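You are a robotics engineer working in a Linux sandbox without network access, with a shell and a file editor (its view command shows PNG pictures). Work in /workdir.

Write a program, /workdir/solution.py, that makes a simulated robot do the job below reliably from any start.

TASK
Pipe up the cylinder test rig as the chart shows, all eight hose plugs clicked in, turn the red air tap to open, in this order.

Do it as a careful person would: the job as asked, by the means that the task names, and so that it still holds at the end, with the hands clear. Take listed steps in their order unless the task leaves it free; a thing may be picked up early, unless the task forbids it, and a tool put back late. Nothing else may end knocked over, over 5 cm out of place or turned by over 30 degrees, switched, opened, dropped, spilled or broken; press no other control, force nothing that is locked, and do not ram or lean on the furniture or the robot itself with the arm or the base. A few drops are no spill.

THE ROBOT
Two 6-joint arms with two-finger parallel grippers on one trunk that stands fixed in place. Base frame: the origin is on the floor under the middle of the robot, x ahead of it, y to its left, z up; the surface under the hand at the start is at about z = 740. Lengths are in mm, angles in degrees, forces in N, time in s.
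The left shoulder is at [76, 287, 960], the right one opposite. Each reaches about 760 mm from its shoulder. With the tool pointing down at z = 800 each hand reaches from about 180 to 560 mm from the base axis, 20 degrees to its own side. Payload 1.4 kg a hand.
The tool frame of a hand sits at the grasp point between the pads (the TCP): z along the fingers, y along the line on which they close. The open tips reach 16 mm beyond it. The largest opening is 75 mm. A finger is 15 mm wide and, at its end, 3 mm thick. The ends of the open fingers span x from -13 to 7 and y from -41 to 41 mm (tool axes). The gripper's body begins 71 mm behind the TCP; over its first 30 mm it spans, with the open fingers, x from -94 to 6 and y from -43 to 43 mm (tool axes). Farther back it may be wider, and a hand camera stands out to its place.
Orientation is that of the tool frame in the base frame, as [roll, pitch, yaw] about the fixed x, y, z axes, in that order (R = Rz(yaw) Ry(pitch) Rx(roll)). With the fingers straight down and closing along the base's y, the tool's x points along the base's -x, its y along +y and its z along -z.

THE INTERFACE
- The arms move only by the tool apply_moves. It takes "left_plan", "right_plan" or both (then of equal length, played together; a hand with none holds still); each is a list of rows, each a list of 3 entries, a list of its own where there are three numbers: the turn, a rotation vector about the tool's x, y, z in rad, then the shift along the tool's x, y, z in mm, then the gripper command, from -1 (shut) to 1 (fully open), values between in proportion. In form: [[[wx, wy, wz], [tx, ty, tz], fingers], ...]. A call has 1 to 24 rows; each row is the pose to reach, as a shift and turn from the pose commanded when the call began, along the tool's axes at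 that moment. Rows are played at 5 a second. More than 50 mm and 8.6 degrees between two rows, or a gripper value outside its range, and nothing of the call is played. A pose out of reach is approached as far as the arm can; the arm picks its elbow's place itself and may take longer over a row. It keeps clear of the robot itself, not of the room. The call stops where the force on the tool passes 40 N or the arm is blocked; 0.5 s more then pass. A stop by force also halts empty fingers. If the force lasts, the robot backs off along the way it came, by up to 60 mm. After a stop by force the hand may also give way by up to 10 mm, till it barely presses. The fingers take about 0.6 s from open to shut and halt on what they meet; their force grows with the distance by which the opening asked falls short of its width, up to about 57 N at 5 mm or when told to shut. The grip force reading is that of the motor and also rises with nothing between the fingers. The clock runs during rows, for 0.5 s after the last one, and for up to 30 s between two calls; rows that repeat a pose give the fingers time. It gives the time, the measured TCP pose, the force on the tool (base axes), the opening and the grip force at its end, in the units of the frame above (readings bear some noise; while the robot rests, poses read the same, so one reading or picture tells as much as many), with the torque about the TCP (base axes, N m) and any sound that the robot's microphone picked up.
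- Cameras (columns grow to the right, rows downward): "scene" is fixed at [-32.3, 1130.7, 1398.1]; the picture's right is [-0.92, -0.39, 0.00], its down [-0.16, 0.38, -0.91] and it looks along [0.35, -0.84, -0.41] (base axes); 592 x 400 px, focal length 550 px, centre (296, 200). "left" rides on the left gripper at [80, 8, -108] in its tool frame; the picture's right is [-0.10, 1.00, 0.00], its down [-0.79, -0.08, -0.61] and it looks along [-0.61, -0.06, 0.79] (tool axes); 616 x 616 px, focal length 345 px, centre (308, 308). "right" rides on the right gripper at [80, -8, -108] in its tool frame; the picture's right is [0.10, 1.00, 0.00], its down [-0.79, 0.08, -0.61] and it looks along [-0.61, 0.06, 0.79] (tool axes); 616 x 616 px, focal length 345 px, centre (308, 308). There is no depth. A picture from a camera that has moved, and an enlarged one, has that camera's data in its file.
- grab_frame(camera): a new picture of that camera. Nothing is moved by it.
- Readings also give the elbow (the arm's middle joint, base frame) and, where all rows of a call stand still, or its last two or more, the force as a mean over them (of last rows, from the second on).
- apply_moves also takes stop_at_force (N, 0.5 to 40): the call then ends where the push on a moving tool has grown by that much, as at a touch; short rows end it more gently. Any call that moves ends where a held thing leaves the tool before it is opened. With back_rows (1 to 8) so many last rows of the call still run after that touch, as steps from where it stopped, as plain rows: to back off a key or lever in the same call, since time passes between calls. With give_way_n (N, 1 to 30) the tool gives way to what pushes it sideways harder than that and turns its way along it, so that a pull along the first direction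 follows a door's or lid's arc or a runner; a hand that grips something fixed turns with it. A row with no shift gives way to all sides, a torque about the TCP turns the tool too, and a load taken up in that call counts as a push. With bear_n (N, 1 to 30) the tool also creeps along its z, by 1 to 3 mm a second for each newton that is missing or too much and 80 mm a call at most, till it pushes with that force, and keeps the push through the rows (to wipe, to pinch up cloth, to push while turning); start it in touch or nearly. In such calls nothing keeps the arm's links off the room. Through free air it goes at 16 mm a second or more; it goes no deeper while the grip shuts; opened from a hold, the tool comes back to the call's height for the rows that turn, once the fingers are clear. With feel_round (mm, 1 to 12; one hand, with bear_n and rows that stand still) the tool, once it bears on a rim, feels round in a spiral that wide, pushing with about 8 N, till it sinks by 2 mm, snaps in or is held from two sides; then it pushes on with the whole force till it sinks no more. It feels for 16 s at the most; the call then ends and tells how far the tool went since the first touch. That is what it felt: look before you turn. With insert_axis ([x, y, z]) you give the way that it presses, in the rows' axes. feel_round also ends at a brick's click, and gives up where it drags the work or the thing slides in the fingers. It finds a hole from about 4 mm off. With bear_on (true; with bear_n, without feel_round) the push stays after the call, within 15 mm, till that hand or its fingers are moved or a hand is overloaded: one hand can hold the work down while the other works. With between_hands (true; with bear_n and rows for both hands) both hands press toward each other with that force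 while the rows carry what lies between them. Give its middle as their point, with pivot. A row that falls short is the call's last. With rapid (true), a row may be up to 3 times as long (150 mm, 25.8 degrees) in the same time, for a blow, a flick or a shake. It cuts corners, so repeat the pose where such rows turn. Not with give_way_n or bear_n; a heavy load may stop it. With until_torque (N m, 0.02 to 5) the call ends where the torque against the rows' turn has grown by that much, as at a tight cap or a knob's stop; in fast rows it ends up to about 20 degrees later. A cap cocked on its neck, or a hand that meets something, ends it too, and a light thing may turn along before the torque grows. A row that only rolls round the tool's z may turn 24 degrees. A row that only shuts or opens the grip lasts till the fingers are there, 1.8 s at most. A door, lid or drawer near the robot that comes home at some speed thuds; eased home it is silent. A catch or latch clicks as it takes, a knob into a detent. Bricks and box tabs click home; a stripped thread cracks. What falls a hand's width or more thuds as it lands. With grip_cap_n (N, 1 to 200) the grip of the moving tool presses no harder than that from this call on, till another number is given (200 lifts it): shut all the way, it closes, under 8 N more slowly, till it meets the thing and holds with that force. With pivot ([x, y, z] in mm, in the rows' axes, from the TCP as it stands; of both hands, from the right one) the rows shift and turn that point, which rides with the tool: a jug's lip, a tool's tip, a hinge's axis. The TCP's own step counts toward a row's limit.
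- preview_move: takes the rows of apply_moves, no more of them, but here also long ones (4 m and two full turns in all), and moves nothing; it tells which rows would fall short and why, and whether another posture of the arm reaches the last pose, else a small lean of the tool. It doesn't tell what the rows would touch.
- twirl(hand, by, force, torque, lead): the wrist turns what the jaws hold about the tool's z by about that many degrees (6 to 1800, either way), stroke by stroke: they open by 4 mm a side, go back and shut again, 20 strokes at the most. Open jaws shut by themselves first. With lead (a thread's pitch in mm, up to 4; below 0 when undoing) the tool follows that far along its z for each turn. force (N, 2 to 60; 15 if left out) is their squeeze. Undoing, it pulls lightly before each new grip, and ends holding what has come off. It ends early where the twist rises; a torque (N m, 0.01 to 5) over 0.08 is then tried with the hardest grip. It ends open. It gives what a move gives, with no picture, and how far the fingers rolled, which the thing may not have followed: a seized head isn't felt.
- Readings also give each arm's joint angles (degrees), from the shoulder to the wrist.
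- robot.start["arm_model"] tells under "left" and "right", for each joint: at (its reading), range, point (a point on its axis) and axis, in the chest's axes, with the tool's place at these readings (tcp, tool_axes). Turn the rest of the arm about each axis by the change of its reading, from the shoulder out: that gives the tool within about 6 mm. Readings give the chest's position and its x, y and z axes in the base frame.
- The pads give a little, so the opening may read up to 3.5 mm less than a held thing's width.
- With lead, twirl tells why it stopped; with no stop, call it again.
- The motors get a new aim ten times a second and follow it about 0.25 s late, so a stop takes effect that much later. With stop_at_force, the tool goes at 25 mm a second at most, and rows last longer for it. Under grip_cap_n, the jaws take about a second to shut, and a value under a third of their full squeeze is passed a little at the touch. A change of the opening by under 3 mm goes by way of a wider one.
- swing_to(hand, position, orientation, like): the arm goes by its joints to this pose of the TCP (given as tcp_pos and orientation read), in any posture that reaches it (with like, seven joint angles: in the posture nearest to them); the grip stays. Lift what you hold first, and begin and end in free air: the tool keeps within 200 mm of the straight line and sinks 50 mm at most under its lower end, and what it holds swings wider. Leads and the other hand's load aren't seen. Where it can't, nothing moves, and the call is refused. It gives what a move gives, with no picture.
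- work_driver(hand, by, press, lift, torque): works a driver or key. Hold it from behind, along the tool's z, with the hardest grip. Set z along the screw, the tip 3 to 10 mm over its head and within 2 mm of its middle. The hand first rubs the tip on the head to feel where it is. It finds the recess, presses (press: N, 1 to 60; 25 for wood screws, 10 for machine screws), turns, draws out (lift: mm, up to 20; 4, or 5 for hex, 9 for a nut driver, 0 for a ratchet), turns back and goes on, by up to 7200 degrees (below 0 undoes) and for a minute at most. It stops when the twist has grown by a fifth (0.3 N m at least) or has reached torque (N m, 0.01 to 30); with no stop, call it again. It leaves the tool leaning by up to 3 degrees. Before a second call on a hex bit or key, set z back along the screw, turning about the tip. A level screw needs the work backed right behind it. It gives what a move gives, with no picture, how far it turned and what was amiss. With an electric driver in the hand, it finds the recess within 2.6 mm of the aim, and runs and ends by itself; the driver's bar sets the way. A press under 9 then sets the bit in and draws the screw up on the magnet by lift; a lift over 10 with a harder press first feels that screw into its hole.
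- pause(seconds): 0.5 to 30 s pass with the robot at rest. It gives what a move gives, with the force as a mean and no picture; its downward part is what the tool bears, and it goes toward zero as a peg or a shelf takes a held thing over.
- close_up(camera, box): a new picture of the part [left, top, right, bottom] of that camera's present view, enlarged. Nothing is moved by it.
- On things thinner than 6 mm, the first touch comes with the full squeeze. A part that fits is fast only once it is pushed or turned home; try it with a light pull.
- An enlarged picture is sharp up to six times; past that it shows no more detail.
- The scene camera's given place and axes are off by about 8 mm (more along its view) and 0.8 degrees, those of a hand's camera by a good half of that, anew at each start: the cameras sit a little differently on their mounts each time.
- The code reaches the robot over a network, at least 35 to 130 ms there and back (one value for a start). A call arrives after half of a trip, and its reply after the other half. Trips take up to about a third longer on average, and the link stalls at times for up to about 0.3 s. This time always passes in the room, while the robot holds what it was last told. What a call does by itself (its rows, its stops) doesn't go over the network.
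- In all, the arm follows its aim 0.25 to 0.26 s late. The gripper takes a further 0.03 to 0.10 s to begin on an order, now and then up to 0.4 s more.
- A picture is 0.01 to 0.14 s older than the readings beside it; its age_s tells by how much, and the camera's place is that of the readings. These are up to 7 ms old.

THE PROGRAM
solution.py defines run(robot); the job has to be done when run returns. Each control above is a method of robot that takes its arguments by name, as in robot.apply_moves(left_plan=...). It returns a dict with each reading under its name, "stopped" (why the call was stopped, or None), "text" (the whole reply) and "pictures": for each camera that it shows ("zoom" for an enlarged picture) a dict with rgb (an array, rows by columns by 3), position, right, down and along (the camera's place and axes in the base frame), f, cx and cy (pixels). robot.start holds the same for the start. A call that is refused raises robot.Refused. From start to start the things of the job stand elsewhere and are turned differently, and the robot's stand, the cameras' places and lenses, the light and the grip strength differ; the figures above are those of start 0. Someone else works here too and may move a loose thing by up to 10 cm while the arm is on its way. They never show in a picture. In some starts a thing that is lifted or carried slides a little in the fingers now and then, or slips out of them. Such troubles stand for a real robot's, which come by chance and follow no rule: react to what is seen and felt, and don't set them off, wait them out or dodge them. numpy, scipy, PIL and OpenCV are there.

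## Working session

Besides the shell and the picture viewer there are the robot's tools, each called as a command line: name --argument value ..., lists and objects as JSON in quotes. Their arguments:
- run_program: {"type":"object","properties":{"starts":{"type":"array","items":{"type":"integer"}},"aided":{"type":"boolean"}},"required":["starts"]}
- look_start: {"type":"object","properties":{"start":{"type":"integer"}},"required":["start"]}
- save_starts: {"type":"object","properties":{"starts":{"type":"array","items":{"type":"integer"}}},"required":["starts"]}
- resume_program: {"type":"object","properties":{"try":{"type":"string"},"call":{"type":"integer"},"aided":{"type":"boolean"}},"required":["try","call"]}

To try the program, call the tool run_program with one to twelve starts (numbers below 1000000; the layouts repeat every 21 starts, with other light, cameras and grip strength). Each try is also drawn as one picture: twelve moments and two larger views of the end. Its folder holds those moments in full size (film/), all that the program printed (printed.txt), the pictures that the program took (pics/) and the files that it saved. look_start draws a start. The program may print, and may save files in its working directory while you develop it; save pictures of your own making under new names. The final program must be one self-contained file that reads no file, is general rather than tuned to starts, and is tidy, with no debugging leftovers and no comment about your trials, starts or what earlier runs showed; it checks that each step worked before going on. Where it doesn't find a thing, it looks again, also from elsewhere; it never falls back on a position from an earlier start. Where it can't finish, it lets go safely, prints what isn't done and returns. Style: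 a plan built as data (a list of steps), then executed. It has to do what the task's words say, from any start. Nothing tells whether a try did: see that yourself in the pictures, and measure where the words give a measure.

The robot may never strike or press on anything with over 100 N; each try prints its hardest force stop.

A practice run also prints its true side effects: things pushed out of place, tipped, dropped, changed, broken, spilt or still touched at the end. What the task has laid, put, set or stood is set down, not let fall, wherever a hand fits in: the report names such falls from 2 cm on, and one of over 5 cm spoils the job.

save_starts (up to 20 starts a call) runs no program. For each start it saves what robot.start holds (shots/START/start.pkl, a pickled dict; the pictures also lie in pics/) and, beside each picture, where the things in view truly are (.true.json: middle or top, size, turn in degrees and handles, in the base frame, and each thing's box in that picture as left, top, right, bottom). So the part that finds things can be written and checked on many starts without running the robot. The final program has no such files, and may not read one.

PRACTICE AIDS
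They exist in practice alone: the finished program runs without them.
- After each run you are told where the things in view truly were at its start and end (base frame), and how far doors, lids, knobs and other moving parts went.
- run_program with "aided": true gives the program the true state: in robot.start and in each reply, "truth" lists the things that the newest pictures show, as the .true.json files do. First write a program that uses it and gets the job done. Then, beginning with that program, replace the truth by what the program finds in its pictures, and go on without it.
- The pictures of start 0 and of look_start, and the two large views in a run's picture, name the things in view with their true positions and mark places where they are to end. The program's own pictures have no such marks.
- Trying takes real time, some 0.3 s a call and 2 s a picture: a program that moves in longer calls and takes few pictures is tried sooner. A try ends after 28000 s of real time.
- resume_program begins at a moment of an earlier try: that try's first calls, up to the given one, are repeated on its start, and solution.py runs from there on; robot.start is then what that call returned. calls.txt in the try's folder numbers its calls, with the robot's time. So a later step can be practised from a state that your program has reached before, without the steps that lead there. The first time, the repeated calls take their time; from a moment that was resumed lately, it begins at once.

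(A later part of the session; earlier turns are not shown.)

```bash
cd /workdir && cat src/c_plug.py
```

```text
# ---------------------------------------------------------------- plugs in a picture

def ramp(values, low, high):
    return np.clip((values - low) / (high - low), 0, 1).astype(np.float32)


def colour_maps(rgb, scale):
    """How much each pixel looks like brass, steel or a hose, at scale pixels per mm."""
    smooth = blur(rgb, max(0.6, 0.15 * scale))
    r, g, b = np.moveaxis(smooth, 2, 0)
    amber = 0.4 * r + 0.6 * g
    warmth = (amber - b) / (amber + b + 20)
    warm = ramp(warmth, 0.04, 0.15) * ramp(g / (r + 1), 0.45, 0.6)
    disc = cv2.getStructuringElement(cv2.MORPH_ELLIPSE, (int(min(4.5 * scale, 15)) * 2 + 1,) * 2)
    warm = np.maximum(warm, cv2.morphologyEx(warm, cv2.MORPH_CLOSE, disc) * ramp(r, 170, 210))
    return {"warm": warm, "brass": warm * (1 - 0.9 * ramp(warmth, 0.44, 0.58) * ramp(r, 90, 140)),
            "yellow": warm * ramp(warmth, 0.3, 0.46), "blue": ramp(-warmth, 0.25, 0.38),
            "steel": ramp(warmth, -0.25, -0.14) * ramp(r / (g + 1), 0.76, 0.9) * (1 - warm),
            "tint": 150 * np.minimum(warmth, 0.3), "shade": 16 * np.sqrt(smooth + 4)}


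class Plug:
    """What is known of a plug: its hexagon's middle, its axis toward the hose, the doubt."""

    def __init__(self, colour, middle, axis, doubt, score=0.0):
        self.colour, self.middle, self.axis = colour, np.asarray(middle, float), axis
        self.doubt, self.score = doubt, score

    def at(self, s):
        return self.middle + np.multiply.outer(s, self.axis)

    def changed(self, by, doubt):
        return Plug(self.colour, self.middle + by[:3], unit(self.axis + by[3:6]), doubt, self.score)

    def loosened(self, shift, degrees):
        return self.changed(np.zeros(6), self.doubt + spread(shift, degrees))

    def carried(self, p, R):
        """The same plug in a frame in which its present frame has the pose p, R."""
        both = np.kron(np.eye(2), R)
        return Plug(self.colour, p + R @ self.middle, R @ self.axis,
                    both @ self.doubt @ both.T, self.score)

    def compared(self, other):
        """By how many doubts another estimate differs, and both taken together."""
        gap = np.r_[other.middle - self.middle, other.axis - self.axis]
        firm = np.linalg.inv(self.doubt + other.doubt)
        gain = self.doubt @ firm
        return np.sqrt(gap @ firm @ gap), self.changed(gain @ gap, self.doubt - gain @ self.doubt)


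def spread(shift, degrees):
    return np.diag(np.r_[np.ones(3) * shift, np.ones(3) * np.radians(degrees)] ** 2)


def grid(along, across):
    return np.array([(s, w) for s in along for w in across], float)


# Patches of a plug's picture (mm along, across), the map they show or don't, their weight.
PATCHES = [
    (grid((-12.5, -7, -1, 3, 7), (-5.3, -2, 2, 5.3)), "brass", True, 4.0),
    (grid((-11, -5, 1, 7), (-10, 10)), "warm", False, 1.5),
    (grid((-18.5, -22), (-5.5, 0, 5.5)), "warm", False, 1.5),
    (grid((-19, -21, -23, -25), (-1, 1)), "steel", True, 0.7),
    (grid((17, 21), (-7.5, 7.5)), "warm", False, 0.7),
    (grid((12, 14.5), (-2.5, 0, 2.5)), "hose", True, 2.0),
    (grid((18, 21, 24, 27), (0,)), "hose", True, 0.8),
]


def likeness(maps, view, colour, states):
    """From 0 to 1: how much the picture looks like plugs in these states (middle, axis)."""
    middle, axis = states[:, :3], states[:, 3:]
    side = unit(np.cross(axis, view.t - middle) + 1e-9)
    uv = view.pixels(middle)
    along, across = view.pixels(middle + axis) - uv, view.pixels(middle + side) - uv
    total = 0
    for points, name, wanted, weight in PATCHES:
        at = uv[:, None] + points[:, :1] * along[:, None] + points[:, 1:] * across[:, None]
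        share = sample(maps[colour if name == "hose" else name], at).mean(1)
        total = total + weight * np.log(0.05 + 0.95 * (share if wanted else 1 - share))
    return np.exp(total / sum(patch[3] for patch in PATCHES))


def search_near(maps, view, prior, uv):
    """The plug that the prior allows and that best matches the picture near a pixel."""
    random = np.random.default_rng(0)
    firm, mean = np.linalg.inv(prior.doubt), np.r_[prior.middle, prior.axis]
    near = np.linalg.inv(prior.doubt[:3, :3] + 9 * np.eye(3))
    ray = view.ray(uv)
    reach = ray @ near @ (prior.middle - view.t) / (ray @ near @ ray)
    spot = view.t + reach * ray
    if reach < 60 or (spot - prior.middle) @ near @ (spot - prior.middle) > 16:
        return None
    place = np.linalg.inv(firm[:3, :3] + (np.eye(3) - 0.999 * np.outer(ray, ray)) / 4)
    axes = unit(random.multivariate_normal(prior.axis, 2 * prior.doubt[3:, 3:], 1200))
    slides = random.uniform(-7, 7, (1200, 1)) * (np.trace(prior.doubt[:3, :3]) > 40)
    start = place @ (firm[:3, :3] @ (prior.middle - spot)) + spot
    states = np.c_[random.multivariate_normal(start, place, 1200) + slides * axes, axes]
    for _ in range(5):
        scores = likeness(maps, view, prior.colour, states)
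        merit = scores - 0.004 * np.einsum("ni,ij,nj->n", states - mean, firm, states - mean)
        order = np.argsort(-merit)[:40]
        best = states[order][states[order, 3:] @ states[order[0], 3:] > 0.6]
        states = random.multivariate_normal(best.mean(0), 1.5 * np.cov(best.T, ddof=0)
                                            + spread(0.4, 2.5), 300)
        states[:, 3:] = unit(states[:, 3:])
    return Plug(prior.colour, best[:, :3].mean(0), unit(best[:, 3:].mean(0)), prior.doubt,
                scores[order[0]])


def outline(plug, eye, roll, gripped):
    """Points on a plug's outline: place, direction, outward normal, on brass, on the hexagon."""
    axis = plug.axis
    side = unit(np.cross(axis, eye - plug.middle))
    near = np.cross(side, axis)
    slant = lambda s: (eye - plug.at(s)) @ axis / ((eye - plug.middle) @ near)
    bits = []
    for sign in (-1, 1):
        rim = [(s, NIPPLE_R, 0) for s in (-25.5, -24, -22.5, -18.5, -16.5)
               if s < COLLAR_FRONT - 0.7 - 6.2 * slant(s)]
        rim += [(s, COLLAR_R, 0) for s in (-13.5, -12.6, -11.7)]
        rim += [(s, SLEEVE_R - 0.4 * max(s - 13, 0), 0.4 * (s > 13))
                for s in (10.5, 12, 14, 15.2, 16.4, 17.6) if s > HEX_REAR + 0.7 - 5 * slant(s)]
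        bits += [(plug.at(s) + sign * radius * side, axis - sign * taper * side, sign * side,
                  radius == COLLAR_R, False) for s, radius, taper in rim]
    for s, radius, angles in ((COLLAR_FRONT, COLLAR_R, range(35, 146, 10)),
                              (PLUG_TIP, 1.9, (50, 70, 90, 110, 130))):
        for angle in np.radians(angles):
            behind = slant(s) > 0
            if (behind or s == PLUG_TIP or abs(np.cos(angle)) > 0.5) and abs(slant(s)) < 1.1:
                out = np.cos(angle) * side + (1 if behind else -1) * np.sin(angle) * near
                bits.append((plug.at(s) + radius * out, np.cross(axis, out), -axis,
                             s == COLLAR_FRONT, False))
    angles = roll + np.arange(7) * np.pi / 3
    corners = HEX_R * (np.outer(np.cos(angles), side) + np.outer(np.sin(angles), near))
    across, toward = corners @ side, corners @ near
    width = across / ((eye - plug.middle - corners) @ near)
    for sign, corner in () if gripped else ((-1, width.argmin()), (1, width.argmax())):
        bits += [(plug.at(s) + corners[corner], axis, sign * side, True, True)
                 for s in np.arange(-8.5, 8, 2.6)]
    for k in range(6):
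        if toward[k:k + 2].mean() > 3 and slant(HEX_REAR) < 0.35:
            bits += [(plug.at(HEX_REAR) + corners[k] + part * (corners[k + 1] - corners[k]),
                      unit(corners[k + 1] - corners[k]), axis, plug.colour == "blue", True)
                     for part in (0.15, 0.38, 0.62, 0.85)]
    return map(np.array, zip(*bits))


def fit_outline(maps, view, prior, plug, roll, gripped):
    """Fits a plug's outline, beginning at plug; gives the share of its edges that agree."""
    scale = view.f / view.depth(plug.middle)
    firm = np.diag([0.0] * 6 + [25.0])
    firm[:6, :6] = np.linalg.inv(prior.doubt)
    firm[3:6, 3:6] += 1e3 * np.outer(plug.axis, plug.axis)
    aim = prior.axis if prior.axis.any() else unit(np.linalg.solve(firm[3:6, 3:6], plug.axis))
    for reach in (2.5, 1.8, 1.3, 0.9, 0.7, 0.6):
        X, along, outward, brass, angular = outline(plug, view.t, roll, gripped)
        uv, normal = view.edge_normals(X, along, outward)
        search = uv, normal, max(reach * scale, 1.5), 3, max(0.5, 0.1 * scale)
        misses, found = np.where(brass, find_edges(maps["tint"], *search),
                                 find_edges(maps["shade"], *search))
        found = (found > 0) & view.shows(uv)
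        slope = edge_slopes(view, X, normal)
        twist = np.cross(X - plug.middle, slope)
        J = np.c_[slope, np.cross(twist, plug.axis), angular * (twist @ plug.axis)][found]
        tolerance = max(0.2 * reach * scale, 0.35)
        step, information = robust_step(J, misses[found], tolerance, 2 * tolerance, firm,
                                        np.r_[prior.middle - plug.middle, aim - plug.axis, 0])
        plug, roll = plug.changed(step, np.linalg.inv(information + firm)[:6, :6]), roll + step[6]
    agreed = 1 / (1 + ((misses[found] - J @ step) / (1.5 * tolerance)) ** 2)
    return agreed.sum() / len(X), plug


def find_plugs(view, prior, distance, gripped=False):
    """The plugs in a view that agree with a prior, the likeliest first."""
    scale = view.f / distance
    maps = colour_maps(view.rgb, scale)
    solid = (blur(maps["brass"], 0.9 * scale) > 0.5).astype(np.uint8)
    radius = cv2.distanceTransform(solid, cv2.DIST_L2, 5)
    rough, plugs = [], []
    for _ in range(40):
        _, size, _, uv = cv2.minMaxLoc(radius)
        if size < 2.6 * scale:
            break
        cv2.circle(radius, uv, int(1.8 * size) + 1, 0, -1)
        rough.append(search_near(maps, view, prior, np.array(uv, float)))
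    for plug in sorted(filter(None, rough), key=lambda p: -p.score):
        ray = unit(plug.middle - view.t)
        if plug.score < 0.55 or any(np.linalg.norm(np.cross(ray, other.middle - view.t)) < 11
                                    for other in plugs):
            continue
        toward = unit(ray - ray @ plug.axis * plug.axis)
        tilt = min(1.3 * np.sqrt(toward @ prior.doubt[3:, 3:] @ toward), 0.45)
        starts = [plug.changed(np.r_[0, 0, 0, by * toward], plug.doubt)
                  for by in ((0, -tilt, tilt) if tilt > 0.2 else (0,))]
        share, fitted = max((fit_outline(maps, view, prior, start, roll, gripped)
                             for start in starts for roll in np.radians([30, 10, 50])),
                            key=lambda fit: fit[0])
        fitted.parts = plug.score, share
        fitted.score = plug.score * share ** 0.5
        plugs.append(fitted)
    return sorted(plugs, key=lambda p: -p.score)


def lying_plugs(view, colour):
    """The plugs of a colour that lie on the table in a view."""
    anywhere = Plug(colour, [-100, 100, TABLE_Z + 8], np.zeros(3),
                    spread([300, 400, 2], [60, 60, 4]))
    return find_plugs(view, anywhere, 1.1 * (view.t[2] - TABLE_Z))
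```

```bash
cd /workdir && cat src/d_hand.py
```

```text
# ---------------------------------------------------------------- a hand and its camera

class Setback(Exception):
    """A step didn't work out as planned."""


def picture_axes(picture):
    return turn(turn_vector(np.array([picture[k] for k in ("right", "down", "along")]).T))


def find_fingertips(pictures):
    """The pixels of both open fingertips: the dark that stays while the background moves."""
    grey = np.max([blur(rgb.max(2), 0.6) for rgb in pictures], 0)[220:360, 160:460]
    grey = cv2.resize(grey, None, fx=4, fy=4, interpolation=cv2.INTER_CUBIC)
    dark = grey < 0.6 * np.percentile(grey, 8) + 0.4 * np.median(grey[:100])
    dark = cv2.morphologyEx(dark.astype(np.uint8), cv2.MORPH_OPEN, np.ones((5, 5)))
    count, labels, stats, _ = cv2.connectedComponentsWithStats(dark)
    tips = []
    for k in sorted(range(1, count), key=lambda k: -stats[k, cv2.CC_STAT_AREA])[:2]:
        top = stats[k, cv2.CC_STAT_TOP]
        column = np.nonzero(labels[top:top + 20] == k)[1].mean()
        tips.append(((column + 0.5) / 4 + 159.5, top / 4 + 219.5))
    return np.array(sorted(tips))


class Hand:
    """An arm, moved in the rig's frame. Its errors are learned from pictures of the rig."""

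    # Joint offsets, turn and shift of the shoulder, turn and shift of the camera.
    DOUBT = np.r_[[2.5] * 6, np.radians([1, 1, 5]), 300, 300, 6, np.radians([0.5] * 3), [4] * 3]
    # How far each joint trails its command, and over how long a way that builds up (degrees).
    PLAY = np.array([0.22, 0.55, 0.35, 0.35, 0.3, 0.28])
    ONSET = np.array([0.22, 0.14, 0.12, 0.4, 0.35, 0.25])
    # How stiffly each joint holds its command, in N m per radian.
    STIFFNESS = np.array([80.0, 80, 80, 10, 10, 10])

    def __init__(self, robot, side):
        start = robot.start
        self.robot, self.side, self.sign = robot, side, 1 if side == "left" else -1
        self.chain = Chain(start["arm_model"][side], np.array(start["chest position"]))
        self.read(start)
        self.command, self.trend, self.grip = self.q, np.zeros(6), 1.0
        p, R = self.chain.pose(self.q)
        picture = start["pictures"][side]
        self.mount = R.T @ picture_axes(picture), R.T @ (picture["position"] - p)
        self.errors, self.sightings, self.fingertips = np.zeros(18), [], None
        self.gains = np.ones(3)

    def read(self, reply):
        value = lambda name: np.array(reply[f"{self.side}_{name}"], float)
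        R = Rotation.from_euler("xyz", value("orientation"), degrees=True).as_matrix()
        self.q = self.chain.solve(value("tcp_pos"), R, value("joint angles")[self.chain.used],
                                  margin=-5)[0]
        self.opening, self.force, self.reply = value("opening"), value("force"), reply

    # What the joint readings mean.

    def pose(self, q=None, errors=None):
        errors = self.errors if errors is None else errors
        p, R = self.chain.pose((self.q if q is None else q) + errors[:6])
        base, shoulder = turn(errors[6:9]), self.chain.points[0]
        return base @ (p - shoulder) + shoulder + errors[9:12], base @ R

    def joints(self, p, R, near=None, margin=1.0):
        """The joint readings at which the tool has a pose, or None if it can't have it."""
        base, shoulder = turn(self.errors[6:9]), self.chain.points[0]
        q, miss = self.chain.solve(base.T @ (p - shoulder - self.errors[9:12]) + shoulder,
                                   base.T @ R, self.q if near is None else near,
                                   margin, self.errors[:6])
        return q if miss < 0.5 else None

    def camera_on_tool(self, errors=None):
        errors = self.errors if errors is None else errors
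        return turn(errors[12:15]) @ self.mount[0], self.mount[1] + errors[15:]

    def camera(self, q=None, errors=None):
        (p, R), (axes, place) = self.pose(q, errors), self.camera_on_tool(errors)
        return R @ axes, p + R @ place

    def learn(self):
        """Fits the errors to all sightings of the rig and of the fingertips."""
        def misses(scaled):
            errors, parts = scaled * self.DOUBT, [scaled]
            for q, R, t, weight in self.sightings:
                axes, place = self.camera(q, errors)
                parts.append(weight @ np.r_[cv2.Rodrigues(axes @ R.T)[0][:, 0], place - t])
            if self.fingertips:
                picture, half, seen = self.fingertips
                tips = np.array([[5.6, -half, 16], [5.6, half, 16]])
                off = View(picture, *self.camera_on_tool(errors)).pixels(tips) - seen
                parts += [off.mean(0) / 0.6, (off[1] - off[0]) / [1.5, 0.6]]
            return np.concatenate(parts)
        fit = least_squares(misses, self.errors / self.DOUBT, loss="soft_l1", f_scale=2,
                            max_nfev=12, ftol=1e-3)
        self.errors = fit.x * self.DOUBT

    # Looking.

    def look(self, learn=True):
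        """A new picture, its camera set right by the rig where that is in view."""
        picture = self.robot.grab_frame(camera=self.side)["pictures"][self.side]
        view = View(picture, *self.camera())
        settled = len(self.sightings) >= 4
        starts = [view] if settled else RIG.guesses(view, 35)
        fits = [RIG.fit(start, (6, 4, 3, 2, 2), *((0.4, 2.5) if settled else (2, 10)))
                for start in starts]
        fitted, agreeing, information = max(fits, key=lambda fit: fit[1], default=(view, 0, 0))
        view.agreeing = agreeing
        if agreeing >= (60 if settled else 130):
            view.R, view.t = fitted.R, fitted.t
            self.gains = RIG.white(view) if agreeing > 130 else self.gains
            if learn:
                self.sight(view, information)
        view.rgb = view.rgb * self.gains.astype(np.float32)
        return view

    def sight(self, view, information):
        doubt = np.linalg.inv(information + 1e-6 * np.eye(6))
        doubt += np.diag([np.radians(0.12) ** 2] * 3 + [0.5 ** 2] * 3)
        weight = np.linalg.inv(np.linalg.cholesky(doubt))
        self.sightings = self.sightings[:8] + self.sightings[8:][-16:]
        self.sightings.append((self.q, view.R, view.t, weight))
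        self.learn()

    def zoom(self, view, X, size):
        """An enlarged part of the present view, so many mm wide around a point."""
        half = int(np.clip(size / 2 * view.f / view.depth(X), 52, 300))
        u, v = (int(c) for c in np.clip(view.pixels(X), half, len(view.rgb) - half))
        picture = self.robot.close_up(camera=self.side, box=[u - half, v - half, u + half, v + half])
        near = View(picture["pictures"]["zoom"], view.R, view.t)
        near.rgb = near.rgb * self.gains.astype(np.float32)
        return near

    # Moving.

    def play(self, commands, **options):
        """Plays joint commands as rows; tells whether all of them ran."""
        ends = [self.command] + commands
        commands = [q for a, b in zip(ends, ends[1:]) for q in self.sweep(b, 40, a)]
        for first in range(0, len(commands), 24):
            batch = commands[first:first + 24]
            p0, R0 = self.chain.pose(self.command)
            rows = [[turn_vector(R0.T @ R).tolist(), (R0.T @ (p - p0)).tolist(), self.grip]
                    for p, R in map(self.chain.pose, batch)]
            self.read(self.robot.apply_moves(**{f"{self.side}_plan": rows}, **options))
            self.command = batch[-1]
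            if self.reply["stopped"] or "out of reach" in self.reply["text"]:
                self.command, self.trend = self.q, np.zeros(6)
                return False
        return True

    def follow(self, way, rest=1, **options):
        """Goes through joint readings, taking up each joint's play where it turns back."""
        lead, before, commands = self.command - self.q - self.trend * self.PLAY, self.q, []
        for q in way:
            change = np.where(np.abs(q - before) > 0.03, q - before, 0)
            self.trend, before = np.clip(self.trend + change / self.ONSET, -1, 1), q
            commands.append(q + lead + self.trend * self.PLAY)
        return self.play(commands + commands[-1:] * rest, **options)

    def line(self, p, R, step=30.0, begin=None):
        """Joint readings along a straight way to a pose, or None if it leaves the reach."""
        q = self.q if begin is None else begin
        p0, R0 = self.pose(q)
        by = turn_vector(R0.T @ R)
        count = int(apart(p0, R0, p, R) / step) + 1
        way = []
        for part in np.arange(1, count + 1) / count:
            q = self.joints(p0 + part * (p - p0), R0 @ turn(part * by), q)
            if q is None:
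                return None
            way.append(q)
        return way

    def sweep(self, goal, step=30.0, begin=None):
        """Joint readings along the way on which all joints turn evenly to the goal."""
        q = self.q if begin is None else begin
        pieces = 1 + int(np.abs(goal - q).max() / 10)
        poses = [self.chain.pose(q + part * (goal - q)) for part in np.linspace(0, 1, pieces + 1)]
        longest = max(apart(*a, *b) for a, b in zip(poses, poses[1:]))
        count = int(pieces * longest / step) + 1
        return [q + part * (goal - q) for part in np.arange(1, count + 1) / count]

    def move(self, p, R=None, step=30.0, **options):
        way = self.line(p, self.pose()[1] if R is None else R, step)
        if way is None:
            raise Setback(f"the {self.side} hand can't reach there")
        return self.follow(way, **options)

    def settle(self, p, R, within=0.8, tries=4):
        """Nudges the tool till it reads a pose closely."""
        for _ in range(tries):
            now, axes = self.pose()
            if np.linalg.norm(p - now) + 40 * np.linalg.norm(turn_vector(R @ axes.T)) < within + 0.4:
                break
            self.move(p, R)

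    def spring(self, point, force, torque=np.zeros(3)):
        """By how much the joints' commands must lead for a force at a point of the tool."""
        p, R, points, axes = self.chain.links(self.q + self.errors[:6])
        moments = np.cross(axes, p + R @ point - points) @ force / 1000 + axes @ torque
        return np.degrees(moments / self.STIFFNESS)

    def relax(self):
        """Takes back whatever the hand presses or pulls with."""
        self.play([self.q] * 2)
        self.trend = np.zeros(6)

    def set_fingers(self, opening):
        self.grip = float(np.clip(opening / 37.5 - 1, -1, 1))
        self.play([self.command] * 3)


def viewpoint(hand, target, yaw, lean, distance, above=20):
    """The tool pose at which the camera sees a target so many degrees off its fingers' side."""
    R, angle = attitude(yaw, lean), np.radians(37.6 - above)
    way = np.array([-np.sin(angle), 0, np.cos(angle)])
    return target - R @ (distance * way + hand.mount[1]), R


def find_rig(hand):
    """Searches the table before the robot for the rig; tells whether it was found."""
    picture = hand.robot.grab_frame(camera=hand.side)["pictures"][hand.side]
    R, t = hand.camera(errors=np.zeros(18))
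    best = None, 130, None
    for x in (480, 580, 380):
        for y in (-100, 0, -200, 100, -300):
            for guess in RIG.guesses(View(picture, R, t - [x, y, 0]), 35)[:2]:
                best = max(best, RIG.fit(guess, (6, 4, 3, 2, 2), 2, 40), key=lambda fit: fit[1])
            if best[1] > 200:
                break
        if best[1] > 200:
            break
    if best[0] is None:
        return False
    hand.errors[9:11] = (best[0].t - t)[:2]
    hand.sight(best[0], best[2])
    return True
```

```bash
cd /workdir && cat dev/dbg.py; cat mk.sh lg.sh; cat dev/load.py
```

```text
# ---- dev helpers
import pickle, time
np.set_printoptions(precision=1,suppress=True,linewidth=200)
LOGF=open('log.txt','w'); REC=[]
def log(*a): print(*a,file=LOGF,flush=True)
class Spy:
    "records calls"
    def __init__(s,r): s.r=r; s.start=r.start; s.Refused=r.Refused; s.n=0; s.truth=r.start.get('truth',[]); s.t=0
    def __getattr__(s,name):
        f=getattr(s.r,name)
        def call(**kw):
            rep=f(**kw); s.n+=1; s.t=rep.get('time_s',s.t)
            if 'truth' in rep: s.truth=rep['truth']
            extra={k:v for k,v in rep.items() if not k.startswith(('left_','right_','chest','left joints','right joints','taken','stops so far','stopped')) and 'times; it has' not in k and k not in('text','pictures','truth','time_s')}
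            if extra or rep.get('stopped'): log('   #',s.n,name,'STOP:' if rep.get('stopped') else '',rep.get('stopped') or '',extra)
            return rep
        return call
def yl(R):
    z=R[:,2]; y=R[:,1]; yaw=np.degrees(np.arctan2(-y[0],y[1])); f=np.array([np.cos(np.radians(yaw)),np.sin(np.radians(yaw)),0])
    return np.array([yaw,np.degrees(np.arctan2(z@f,-z[2])),np.degrees(np.arcsin(y[2]))])
def show(h,tag,want=None):
    p,R=h.pose(); log(f'#{h.robot.n} t{h.robot.t:.0f}',tag,h.side[0],p,yl(R),'F',h.force,'op',h.opening,*(['err',p-want[0],np.degrees(turn_vector(R@want[1].T))] if want else []))
def truth_plugs(robot,off,colour=''):
    return [(t['name'][0],np.array(t['centre'])-off,t.get('yaw'),t.get('tilt')) for t in robot.truth if 'plug' in t['name'] and colour in t['name']]
def scene(robot,box=(170,130,400,380)): return robot.close_up(camera='scene',box=list(box))
def go(h,p,R,tag='go',step=35):
    q=h.joints(p,R,h.chain.at*0+[h.sign*20,20,85,50,90,0])
    if q is None: log('unreachable',tag,p,yl(R)); return False
    h.follow(h.sweep(q,step)); show(h,tag,(p,R)); return True
def calibrate(h):
    sg=h.sign
    go(h,np.array([300,sg*100.,1030]),attitude(0,15),'survey')
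    assert find_rig(h); log('rig',h.errors[9:12])
    pics=[]
    for yaw,lean,dist in ((-20,10,330),(0,45,260),(-60,45,260),(-55,15,300),(-20,-5,340),(-25,50,280)):
        p,R=viewpoint(h,RIG_MIDDLE,sg*yaw,lean,dist)
        if not go(h,p,R,'cal'): continue
        t0=h.camera()[1]; v=h.look(); pics.append(v.picture['rgb']); log('  agree',v.agreeing,'pred err',v.t-t0,'after',v.t-h.camera()[1])
    tips=find_fingertips(pics); h.fingertips=(v.picture,(h.opening+3.5)/2,tips); h.learn(); log('tips',tips.ravel(),'errors',h.errors[:6],np.degrees(h.errors[6:9]),h.errors[9:12],np.degrees(h.errors[12:15]),h.camera_on_tool()[1])
def true_plug(robot,off,colour,near,hint=None):
    ts=[t for t in robot.truth if 'plug' in t['name'] and colour in t['name']]
    if not ts: return None
    t=min(ts,key=lambda t:np.linalg.norm(np.array(t['centre'])-off-near))
    a=np.radians(t['yaw']-90); k=np.radians(t['tilt']); ax=np.array([np.cos(a)*np.sin(k),np.sin(a)*np.sin(k),np.cos(k)])
    return Plug(colour,np.array(t['centre'])-off+4.5*ax,ax,spread(1,2))
def in_tool(h,pl):
    p,R=h.pose(); a=R.T@pl.axis
    return np.r_[R.T@(pl.middle-p),np.degrees(np.arctan2(-a[0],-a[2])),np.degrees(np.arcsin(a[1]))]
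_settle=Hand.settle
def settle(h,p,R,within=.8,tries=4):
    e=[]
    for _ in range(tries):
        e.append(h.pose()[0]-p); n=h.robot.n; _settle(h,p,R,within,1)
        if h.robot.n==n: break
    else: e.append(h.pose()[0]-p)
    if len(e)>2: log('    settle',*e)
Hand.settle=settle
def aim(held,tip,yaw):
    al=np.degrees(np.arctan2(-held.axis[0],-held.axis[2])); R=attitude(yaw,al); R=turn_between(R@held.axis,UP)@R
    return tip-R@held.at(PLUG_TIP),R
def true_held(h,off,colour):
    p,R=h.pose(); return true_plug(h.robot,off,colour,p).carried(-R.T@p,R.T)
def tp(robot,off,colour,maxy=None):
    return ' '.join(f"{np.array(t['centre'])-off}y{t['yaw']:.0f}t{t['tilt']}" for t in robot.truth if 'plug' in t['name'] and colour in t['name'] and not(t['tilt']==90 and t['centre'][2]==748))
def pick_true(h,off,colour,near,lean=-30):
    pl=true_plug(h.robot,off,colour,near); yaw=np.degrees(np.arctan2(pl.axis[1],pl.axis[0])); R=attitude(yaw,lean); g=np.r_[(pl.middle+1*pl.axis)[:2],759]
    h.grip=0.; go(h,g+[0,0,100],R); h.move(g+[0,0,15],R); h.settle(g+[0,0,15],R); h.move(g,R,step=5); h.settle(g,R); h.set_fingers(0); h.look(False)
    log('picked',in_tool(h,true_plug(h.robot,off,colour,g))); h.move(g+[0,0,130],R); log('lifted',in_tool(h,true_plug(h.robot,off,colour,h.pose()[0])))
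WR=[]
def rec_wrench(h):
    p,R,P,A=h.chain.links(h.q); r=h.reply
    J=np.r_[np.cross(A,p-P).T/1000,A.T]; WR.append((h.command-h.q,J.T@np.r_[r[h.side+'_force'],r[h.side+'_wrist_torque']],h.q))
def spring(h,point,F,K=np.array([80,80,80,10,10,10.]),q=None):
    p,R,P,A=h.chain.links(h.q if q is None else q); X=p+R@point
    return np.degrees(np.cross(A,X-P)@F/1000/K)
def press_in(h,held,port,off=None):
    tip=held.at(PLUG_TIP)
    def where(): p,R=h.pose(); return p+R@tip-socket(port)
    p,R=h.pose(); top=where()[2]; lead=h.command-h.q-h.trend*h.PLAY; q0=h.q
    def target(depth): q=h.joints(p-UP*(top+depth),R); return q+lead+np.clip(3*(q-q0),-h.PLAY,h.PLAY)
    h.play([target(-1),target(1),target(3),target(4)+h.spring(tip,-2*UP)]+[target(4)+h.spring(tip,-4*UP)]*2); log('  enter',where(),h.force,yl(h.pose()[1]))
    if where()[2]>-2.5 or np.linalg.norm(where()[:2])>3: h.relax(); return False
    for F in (10,16,21,26):
        c=target(min(-where()[2]+2,14))+h.spring(tip,-F*UP); h.play([(h.command+c)/2,c,c]); log('  F',F,where(),h.force,yl(h.pose()[1]))
        if 'snap' in str(h.reply.get('heard')): break
    c=target(13); h.play([(h.command+c)/2,c,c]); log('  rest',where(),h.force)
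    for F in (5,10):
        h.play([c+h.spring(tip,F*UP)]*3); log('  pull',F,where(),h.force)
    h.play([c]*3); h.trend*=0; log('  rest',where(),h.force); return True
def insert(h,held,port,Y,off,colour,err=(0,0,0)):
    S=socket(port)
    for hgt in (40,3):
        w=aim(held,S+[0,0,hgt]+np.array(err)*(hgt==3),Y); h.move(*w,step=15); h.settle(*w); show(h,'hov',w); v=h.look(); z=h.zoom(v,h.pose()[0]+[0,0,-15],75)
        zt=View(z.picture,*h.camera_on_tool()); zt.rgb=z.rgb
        fs=find_plugs(zt,held,zt.f/zt.depth(held.middle),ANY_ROLL); log('  agree',v.agreeing,'prior',held.middle,'fit',[(f.middle,round(np.degrees(np.arctan2(-f.axis[0],-f.axis[2])),1),round(float(f.score),2),round(float(f.share),2)) for f in fs])
        h.look(False); p,R=h.pose(); log('  ',tp(h.robot,off,colour),'model',p+R@held.at(-4.5))
        t=true_plug(h.robot,off,colour,p); c=t.middle-4.5*t.axis; held=held.changed(np.r_[R.T@(c-p)-held.at(-4.5),0,0,0]) if hgt==40 else held
        REC.append((colour,z.picture,h.gains,zt.R,zt.t,held.middle,held.axis))
    ok=press_in(h,held,port); log('inserted',ok,tp(h.robot,off,colour))
    if ok:
        h.set_fingers(32); p,R=h.pose(); back=unit(R[:,2]*[-1,-1,0]); h.move(p+back*25+[0,0,10],R,step=15); h.move(p+back*70+[0,0,50],R); h.look(); log('released',tp(h.robot,off,colour))
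    return ok
def second(h,off,colour,near,yaw,al=50):
    prior=Plug(colour,np.array(near,float),UP.copy(),spread([15,15,4],[12,12,1]))
    for y,ln,d in ((yaw-25*h.sign,35,230),(yaw,al-5,200)):
        go(h,*viewpoint(h,prior.middle,y,ln,d,above=14)); v=h.look(); z=h.zoom(v,prior.middle,110)
        fs=find_plugs(z,prior,z.f/z.depth(prior.middle),ANY_ROLL); log('  P2 agree',v.agreeing,[(f.at(-4.5),f.axis*100,round(float(f.score),2),round(float(f.share),2)) for f in fs],tp(h.robot,off,colour))
        if fs: prior=fs[0].loosened(.7,1)
    R=turn_between(UP,prior.axis)@attitude(yaw,al); g=prior.middle-R@[-3,0,8]; h.set_fingers(34)
    h.move(g-R[:,2]*35,R); h.settle(g-R[:,2]*35,R); h.move(g,R,step=10); h.settle(g,R); show(h,'at P2',(g,R)); h.look(False); log(tp(h.robot,off,colour))
    p,R=h.pose(); held=prior.carried(-R.T@p,R.T); held=Plug(colour,held.middle*[1,0,1],unit(held.axis*[1,0,1]),spread([2,.4,2],[3,1,3]))
    h.set_fingers(0); log('shut',h.opening,tp(h.robot,off,colour)); h.move(p+[0,0,70],R); return held
def revive(robot,run,side,start):
    S=pickle.load(open(f'/workdir/shots/{start}/start.pkl','rb')); now=robot.start; robot.start=S
    h=Hand(robot,side); h.errors,h.mount,h.sightings,h.fingertips,h.gains=pickle.load(open(f'/workdir/runs/{run}/cal.pkl','rb'))
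    h.grip=-1.; h.read(robot.pause(seconds=.5)); h.command=h.q; return h
#!/bin/bash
cd /workdir; for f in src/[a-y]_*.py; do cat $f; echo; echo; done > solution.py; cat dev/dbg.py "$@" >> solution.py; python3 -m py_compile solution.py
#!/bin/bash
d=$(ls -d /workdir/runs/* | tail -1); sed -n "/^${1:-picked}/,\$p" $d/log.txt | sed 's/array//g;s/np.float64//g' | cut -c1-220; echo $d; ls $d/pics | grep png | sed 's/.png//' | tr '\n' ' '
import glob,pickle,json,time,sys
for f in sorted(glob.glob('/workdir/src/[a-y]_*.py')): exec(compile(open(f).read(),f,'exec'))
np.set_printoptions(precision=2,suppress=True,linewidth=200)
def raw_view(pic,off=(0,0,0)):
    return View(pic,turn(turn_vector(np.array([pic['right'],pic['down'],pic['along']]).T)),np.array(pic['position'],float)-off)
def draw_plug(im,view,p,col=(255,0,255),k=1):
    X=list(outline(p,view.t,np.radians(30),False))[0]
    for u in view.pixels(X): cv2.circle(im,tuple(((u+.5)*k).astype(int)),1,col,-1)
    a,b=(view.pixels(p.at(np.array([PLUG_TIP,PLUG_REAR])))+.5)*k; cv2.circle(im,tuple(a.astype(int)),3,col,1); cv2.circle(im,tuple(b.astype(int)),1,col,1)
def montage(ims,cols,out,sc=1):
    ims=[cv2.resize(np.clip(i,0,255).astype(np.uint8),None,fx=sc,fy=sc,interpolation=cv2.INTER_AREA) for i in ims]
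    h=max(i.shape[0] for i in ims); w=max(i.shape[1] for i in ims); M=np.zeros((h*((len(ims)+cols-1)//cols),w*cols,3),np.uint8)
    for k,i in enumerate(ims): M[k//cols*h:k//cols*h+i.shape[0],k%cols*w:k%cols*w+i.shape[1]]=i
    cv2.imwrite(out,M[...,::-1])
```

View /workdir/start0/pics/000_scene.png

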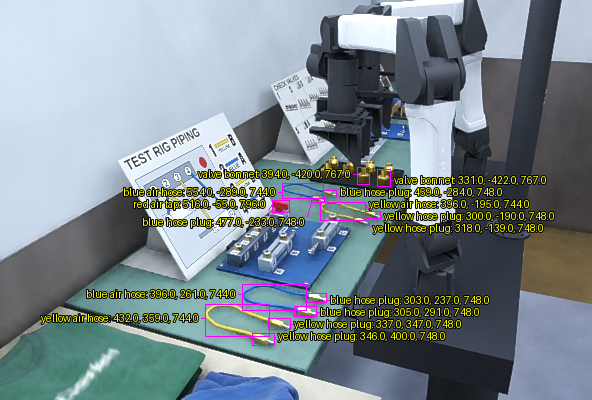

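```bash
cd /workdir && ls runs/012_start0 runs/013_start0 view | head -80; cat tr.py; python3 tr.py | cut -c1-260 | head -120; cat dev/e8.py dev/e9.py
```

```text
runs/012_start0:
cal.pkl
calls.txt
film
film.png
log.txt
pics
printed.txt
rec.pkl
solution.py

runs/013_start0:
calls.txt
d.pkl
film
film.png
log.txt
printed.txt
solution.py

view:
a.png
b.png
m_left_0.png
m_left_12.png
m_left_18.png
m_left_6.png
m_right_0.png
m_right_12.png
m_right_18.png
m_right_6.png
m_scene_0.png
m_scene_18.png
m_scene_9.png
import json,glob
for s in range(20):
    seen={}
    for f in glob.glob(f'shots/{s}/pics/*.true.json'):
        for t in json.load(open(f))['things']:
            seen[(t['name'],tuple(t['centre']))]=t
    out=[]
    for (n,c),t in sorted(seen.items(),key=lambda kv:-kv[0][1][1]):
        if 'plug' in n: out.append(f"{n[0]}({c[0]:.0f},{c[1]:.0f},{c[2]:.0f}|{t['yaw']:.0f})")
        if 'tap' in n: out.append(f"TAP{t['pivot']}")
    print(s,' '.join(out))
0 y(346,400,748|81) y(337,347,748|81) b(305,291,748|88) b(303,237,748|88) TAP[519.0, -55.0, 780.0] y(318,-139,748|71) y(300,-190,748|71) b(477,-233,748|71) b(459,-284,748|70)
1 y(405,384,748|56) y(379,342,749|54) b(309,332,748|83) b(304,279,748|84) TAP[519.0, -55.0, 780.0] y(294,-136,748|100) y(303,-189,748|100) b(331,-256,748|105) b(345,-308,748|105)
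2 y(287,306,748|92) y(289,252,748|92) b(240,195,748|97) b(247,141,748|97) TAP[469.0, -155.0, 780.0] y(284,-232,748|88) y(281,-286,748|87) b(410,-353,748|65) b(387,-401,748|64)
3 y(427,390,748|65) y(409,340,748|65) b(454,296,749|84) b(444,245,748|83) TAP[569.0, -55.0, 780.0] y(401,-135,748|106) y(416,-187,748|106) b(390,-256,748|80) b(381,-309,748|80)
4 y(384,330,748|65) y(362,281,748|65) b(288,263,748|110) b(306,212,748|110) TAP[469.0, -105.0, 780.0] y(297,-172,748|93) y(300,-226,748|93) b(359,-286,748|60) b(332,-332,748|60)
5 y(357,260,748|96) y(362,206,748|95) b(365,139,748|92) b(367,85,748|92) TAP[569.0, -205.0, 780.0] y(424,-275,748|69) y(405,-325,748|68) b(431,-405,748|87) b(428,-459,748|87)
6 y(362,392,748|73) y(345,341,748|71) b(435,327,749|108) b(453,275,748|110) TAP[569.0, -55.0, 780.0] y(337,-133,748|110) y(356,-183,748|110) b(471,-216,748|111) b(490,-267,748|111)
7 y(370,290,748|89) y(369,234,748|89) b(251,225,748|106) b(265,174,748|106) TAP[469.0, -155.0, 780.0] y(298,-215,748|90) y(298,-269,748|90) b(328,-384,748|100) b(338,-437,748|100)
8 y(349,303,748|66) y(327,254,748|65) b(399,209,748|95) b(404,156,748|94) TAP[519.0, -155.0, 780.0] y(411,-239,748|103) y(423,-292,748|102) b(414,-376,748|95) b(418,-430,748|94)
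9 y(385,411,748|94) y(389,357,748|94) b(265,292,748|70) b(247,242,748|70) TAP[469.0, -55.0, 780.0] y(250,-119,748|116) y(273,-167,748|116) b(293,-239,748|81) b(285,-292,748|81)
10 y(429,278,748|95) y(434,224,748|95) b(341,197,748|86) b(337,144,748|86) TAP[519.0, -155.0, 780.0] y(291,-228,748|96) y(297,-281,748|95) b(452,-348,748|56) b(422,-393,748|56)
11 y(410,223,748|94) b(324,213,748|58) y(413,170,748|93) b(295,168,748|58) TAP[519.0, -155.0, 780.0] y(410,-247,748|88) y(408,-301,748|87) b(426,-387,748|93) b(428,-441,748|93)
12 y(398,441,748|78) y(386,388,748|78) b(481,362,748|76) b(468,310,748|75) TAP[569.0, -5.0, 780.0] y(453,-85,748|109) b(339,-95,748|109) y(468,-133,748|107) b(356,-146,748|108)
13 y(333,284,748|97) y(340,231,748|97) b(419,193,748|77) b(407,141,748|77) TAP[519.0, -155.0, 780.0] y(353,-234,748|74) y(338,-286,748|74) b(416,-351,748|80) b(407,-404,748|80)
14 y(300,388,748|91) y(301,334,748|91) b(445,311,748|80) b(436,258,748|80) TAP[519.0, -55.0, 780.0] y(311,-141,748|96) y(317,-194,748|96) b(480,-226,748|84) b(474,-279,748|84)
15 y(468,390,748|80) y(458,337,748|79) b(362,283,748|103) b(374,230,748|103) TAP[569.0, -55.0, 780.0] y(490,-138,748|67) y(469,-187,748|66) b(479,-257,748|70) b(460,-308,748|69)
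16 y(334,334,748|93) y(337,280,748|93) b(471,268,748|117) b(496,220,748|117) TAP[569.0, -105.0, 780.0] y(438,-182,748|86) y(434,-236,748|86) b(386,-286,748|103) b(398,-338,748|103)
17 y(418,450,748|84) b(490,414,749|95) y(410,396,748|83) b(493,369,748|91) TAP[569.0, -5.0, 780.0] y(355,-40,749|-152) y(337,-55,748|-114) b(338,-200,748|143) b(433,-245,748|169)
18 y(462,323,748|84) y(457,270,748|84) b(338,190,748|90) b(338,136,748|91) TAP[569.0, -105.0, 780.0] y(340,-142,748|100) y(349,-195,748|99) b(428,-202,748|76) b(415,-255,748|76)
19 y(401,343,748|93) y(403,289,748|93) b(385,247,748|80) b(376,194,748|80) TAP[519.0, -105.0, 780.0] y(424,-185,748|126) y(456,-228,748|126) b(364,-318,748|125) b(395,-362,748|125)
def run(robot):
  robot=Spy(robot); tap=[t for t in robot.truth if 'tap' in t['name']][0]['pivot']; off=np.array([tap[0],tap[1],0.])
  try:
    L,Rt=Hand(robot,'left'),Hand(robot,'right')
    go(Rt,np.array([280,-380,1000.]),attitude(0,0),'park'); calibrate(L); h=L; scene(robot)
    pick_true(h,off,'blue',np.array([-210,345,748.]),-27); held=true_held(h,off,'blue')
    go(h,*aim(held,socket('A')+[-20,30,120],-65),'carry')
    assert insert(h,held,'A',-65,off,'blue'); scene(robot)
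    held=second(h,off,'blue',[-115,203,777],-5); scene(robot)
    h.move(*aim(held,socket('2')+[-70,0,40],0)); scene(robot)
    assert insert(h,held,'2',0,off,'blue'); h.move(h.pose()[0]+[-80,30,50]); go(h,np.array([-180,400,950.]),attitude(0,0)); scene(robot); h.look()
    pick_true(h,off,'yellow',np.array([-173,455,748.]),-27); held=true_held(h,off,'yellow')
    go(h,*aim(held,np.array([-190,330,920.]),-10),'carry'); h.move(*aim(held,np.array([-160,180,920.]),-10)); h.move(*aim(held,socket('B')+[0,0,110],-25)); scene(robot)
    assert insert(h,held,'B',-25,off,'yellow'); scene(robot); h.look()
  finally: pickle.dump(REC,open('rec.pkl','wb')); pickle.dump((L.errors,L.mount,L.sightings,L.fingertips,L.gains),open('cal.pkl','wb'))
def run(robot):
    robot=Spy(robot); h=revive(robot,'012_start0','left',0); off=np.array([519,-55,0.])
    a=np.radians(63); held=Plug('yellow',np.array([0.3,-.4,10.4]),-np.array([np.sin(a),0,np.cos(a)]),spread(1,1)); tip=held.at(PLUG_TIP)
    p,R=h.pose(); h.move(p+[0,0,25],R); rng=np.random.default_rng(0); D=[]; c0=h.command.copy()
    for k in range(45):
        c=c0+rng.normal(size=6)*h.PLAY*(1.5 if k%3==0 else 0) if k%3==0 else h.command+rng.normal(size=6)*h.PLAY*.7
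        h.play([c]*(2 if k<35 else 6)); D.append((c,h.q))
    pickle.dump(D,open('d.pkl','wb'))
    w=aim(held,socket('B')+[0,0,4],-25); h.move(*w,step=5); h.settle(*w)
    def where(): p,R=h.pose(); return p+R@tip-socket('B')
    p,R=h.pose(); top=where()[2]; lead=h.command-h.q-h.trend*h.PLAY; q0=h.q
    def target(depth): q=h.joints(p-UP*(top+depth),R); return q+lead+np.clip(3*(q-q0),-h.PLAY,h.PLAY)
    h.play([target(-1),target(1),target(3),target(4)+h.spring(tip,-2*UP)]+[target(4)+h.spring(tip,-4*UP)]*2); log('picked enter',where(),h.force)
    for F in (6,8,10,11,12,13,14,16,18,20):
        c=target(-where()[2]+1)+h.spring(tip,-F*UP); ok=h.play([c,c]); log('  F',F,where(),h.force,'lead',c-h.q,np.linalg.norm(h.chain.pose(c)[0]-h.chain.pose(h.q)[0]).round())
        if not ok or h.reply.get('heard'): break
    if not h.reply.get('heard'):
        h.play([h.command]*10,bear_n=20,insert_axis=(-held.axis).tolist()); log('bear',where(),h.force,yl(h.pose()[1]))
    c0=target(13); h.play([c0]*2)
    for F in (4,6,8,10,12,16):
        c=c0+h.spring(tip,F*UP); ok=h.play([c,c]); log('  pull',F,where(),h.force,'lead',c-h.q,np.linalg.norm(h.chain.pose(c)[0]-h.chain.pose(h.q)[0]).round())
        if not ok: break
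```

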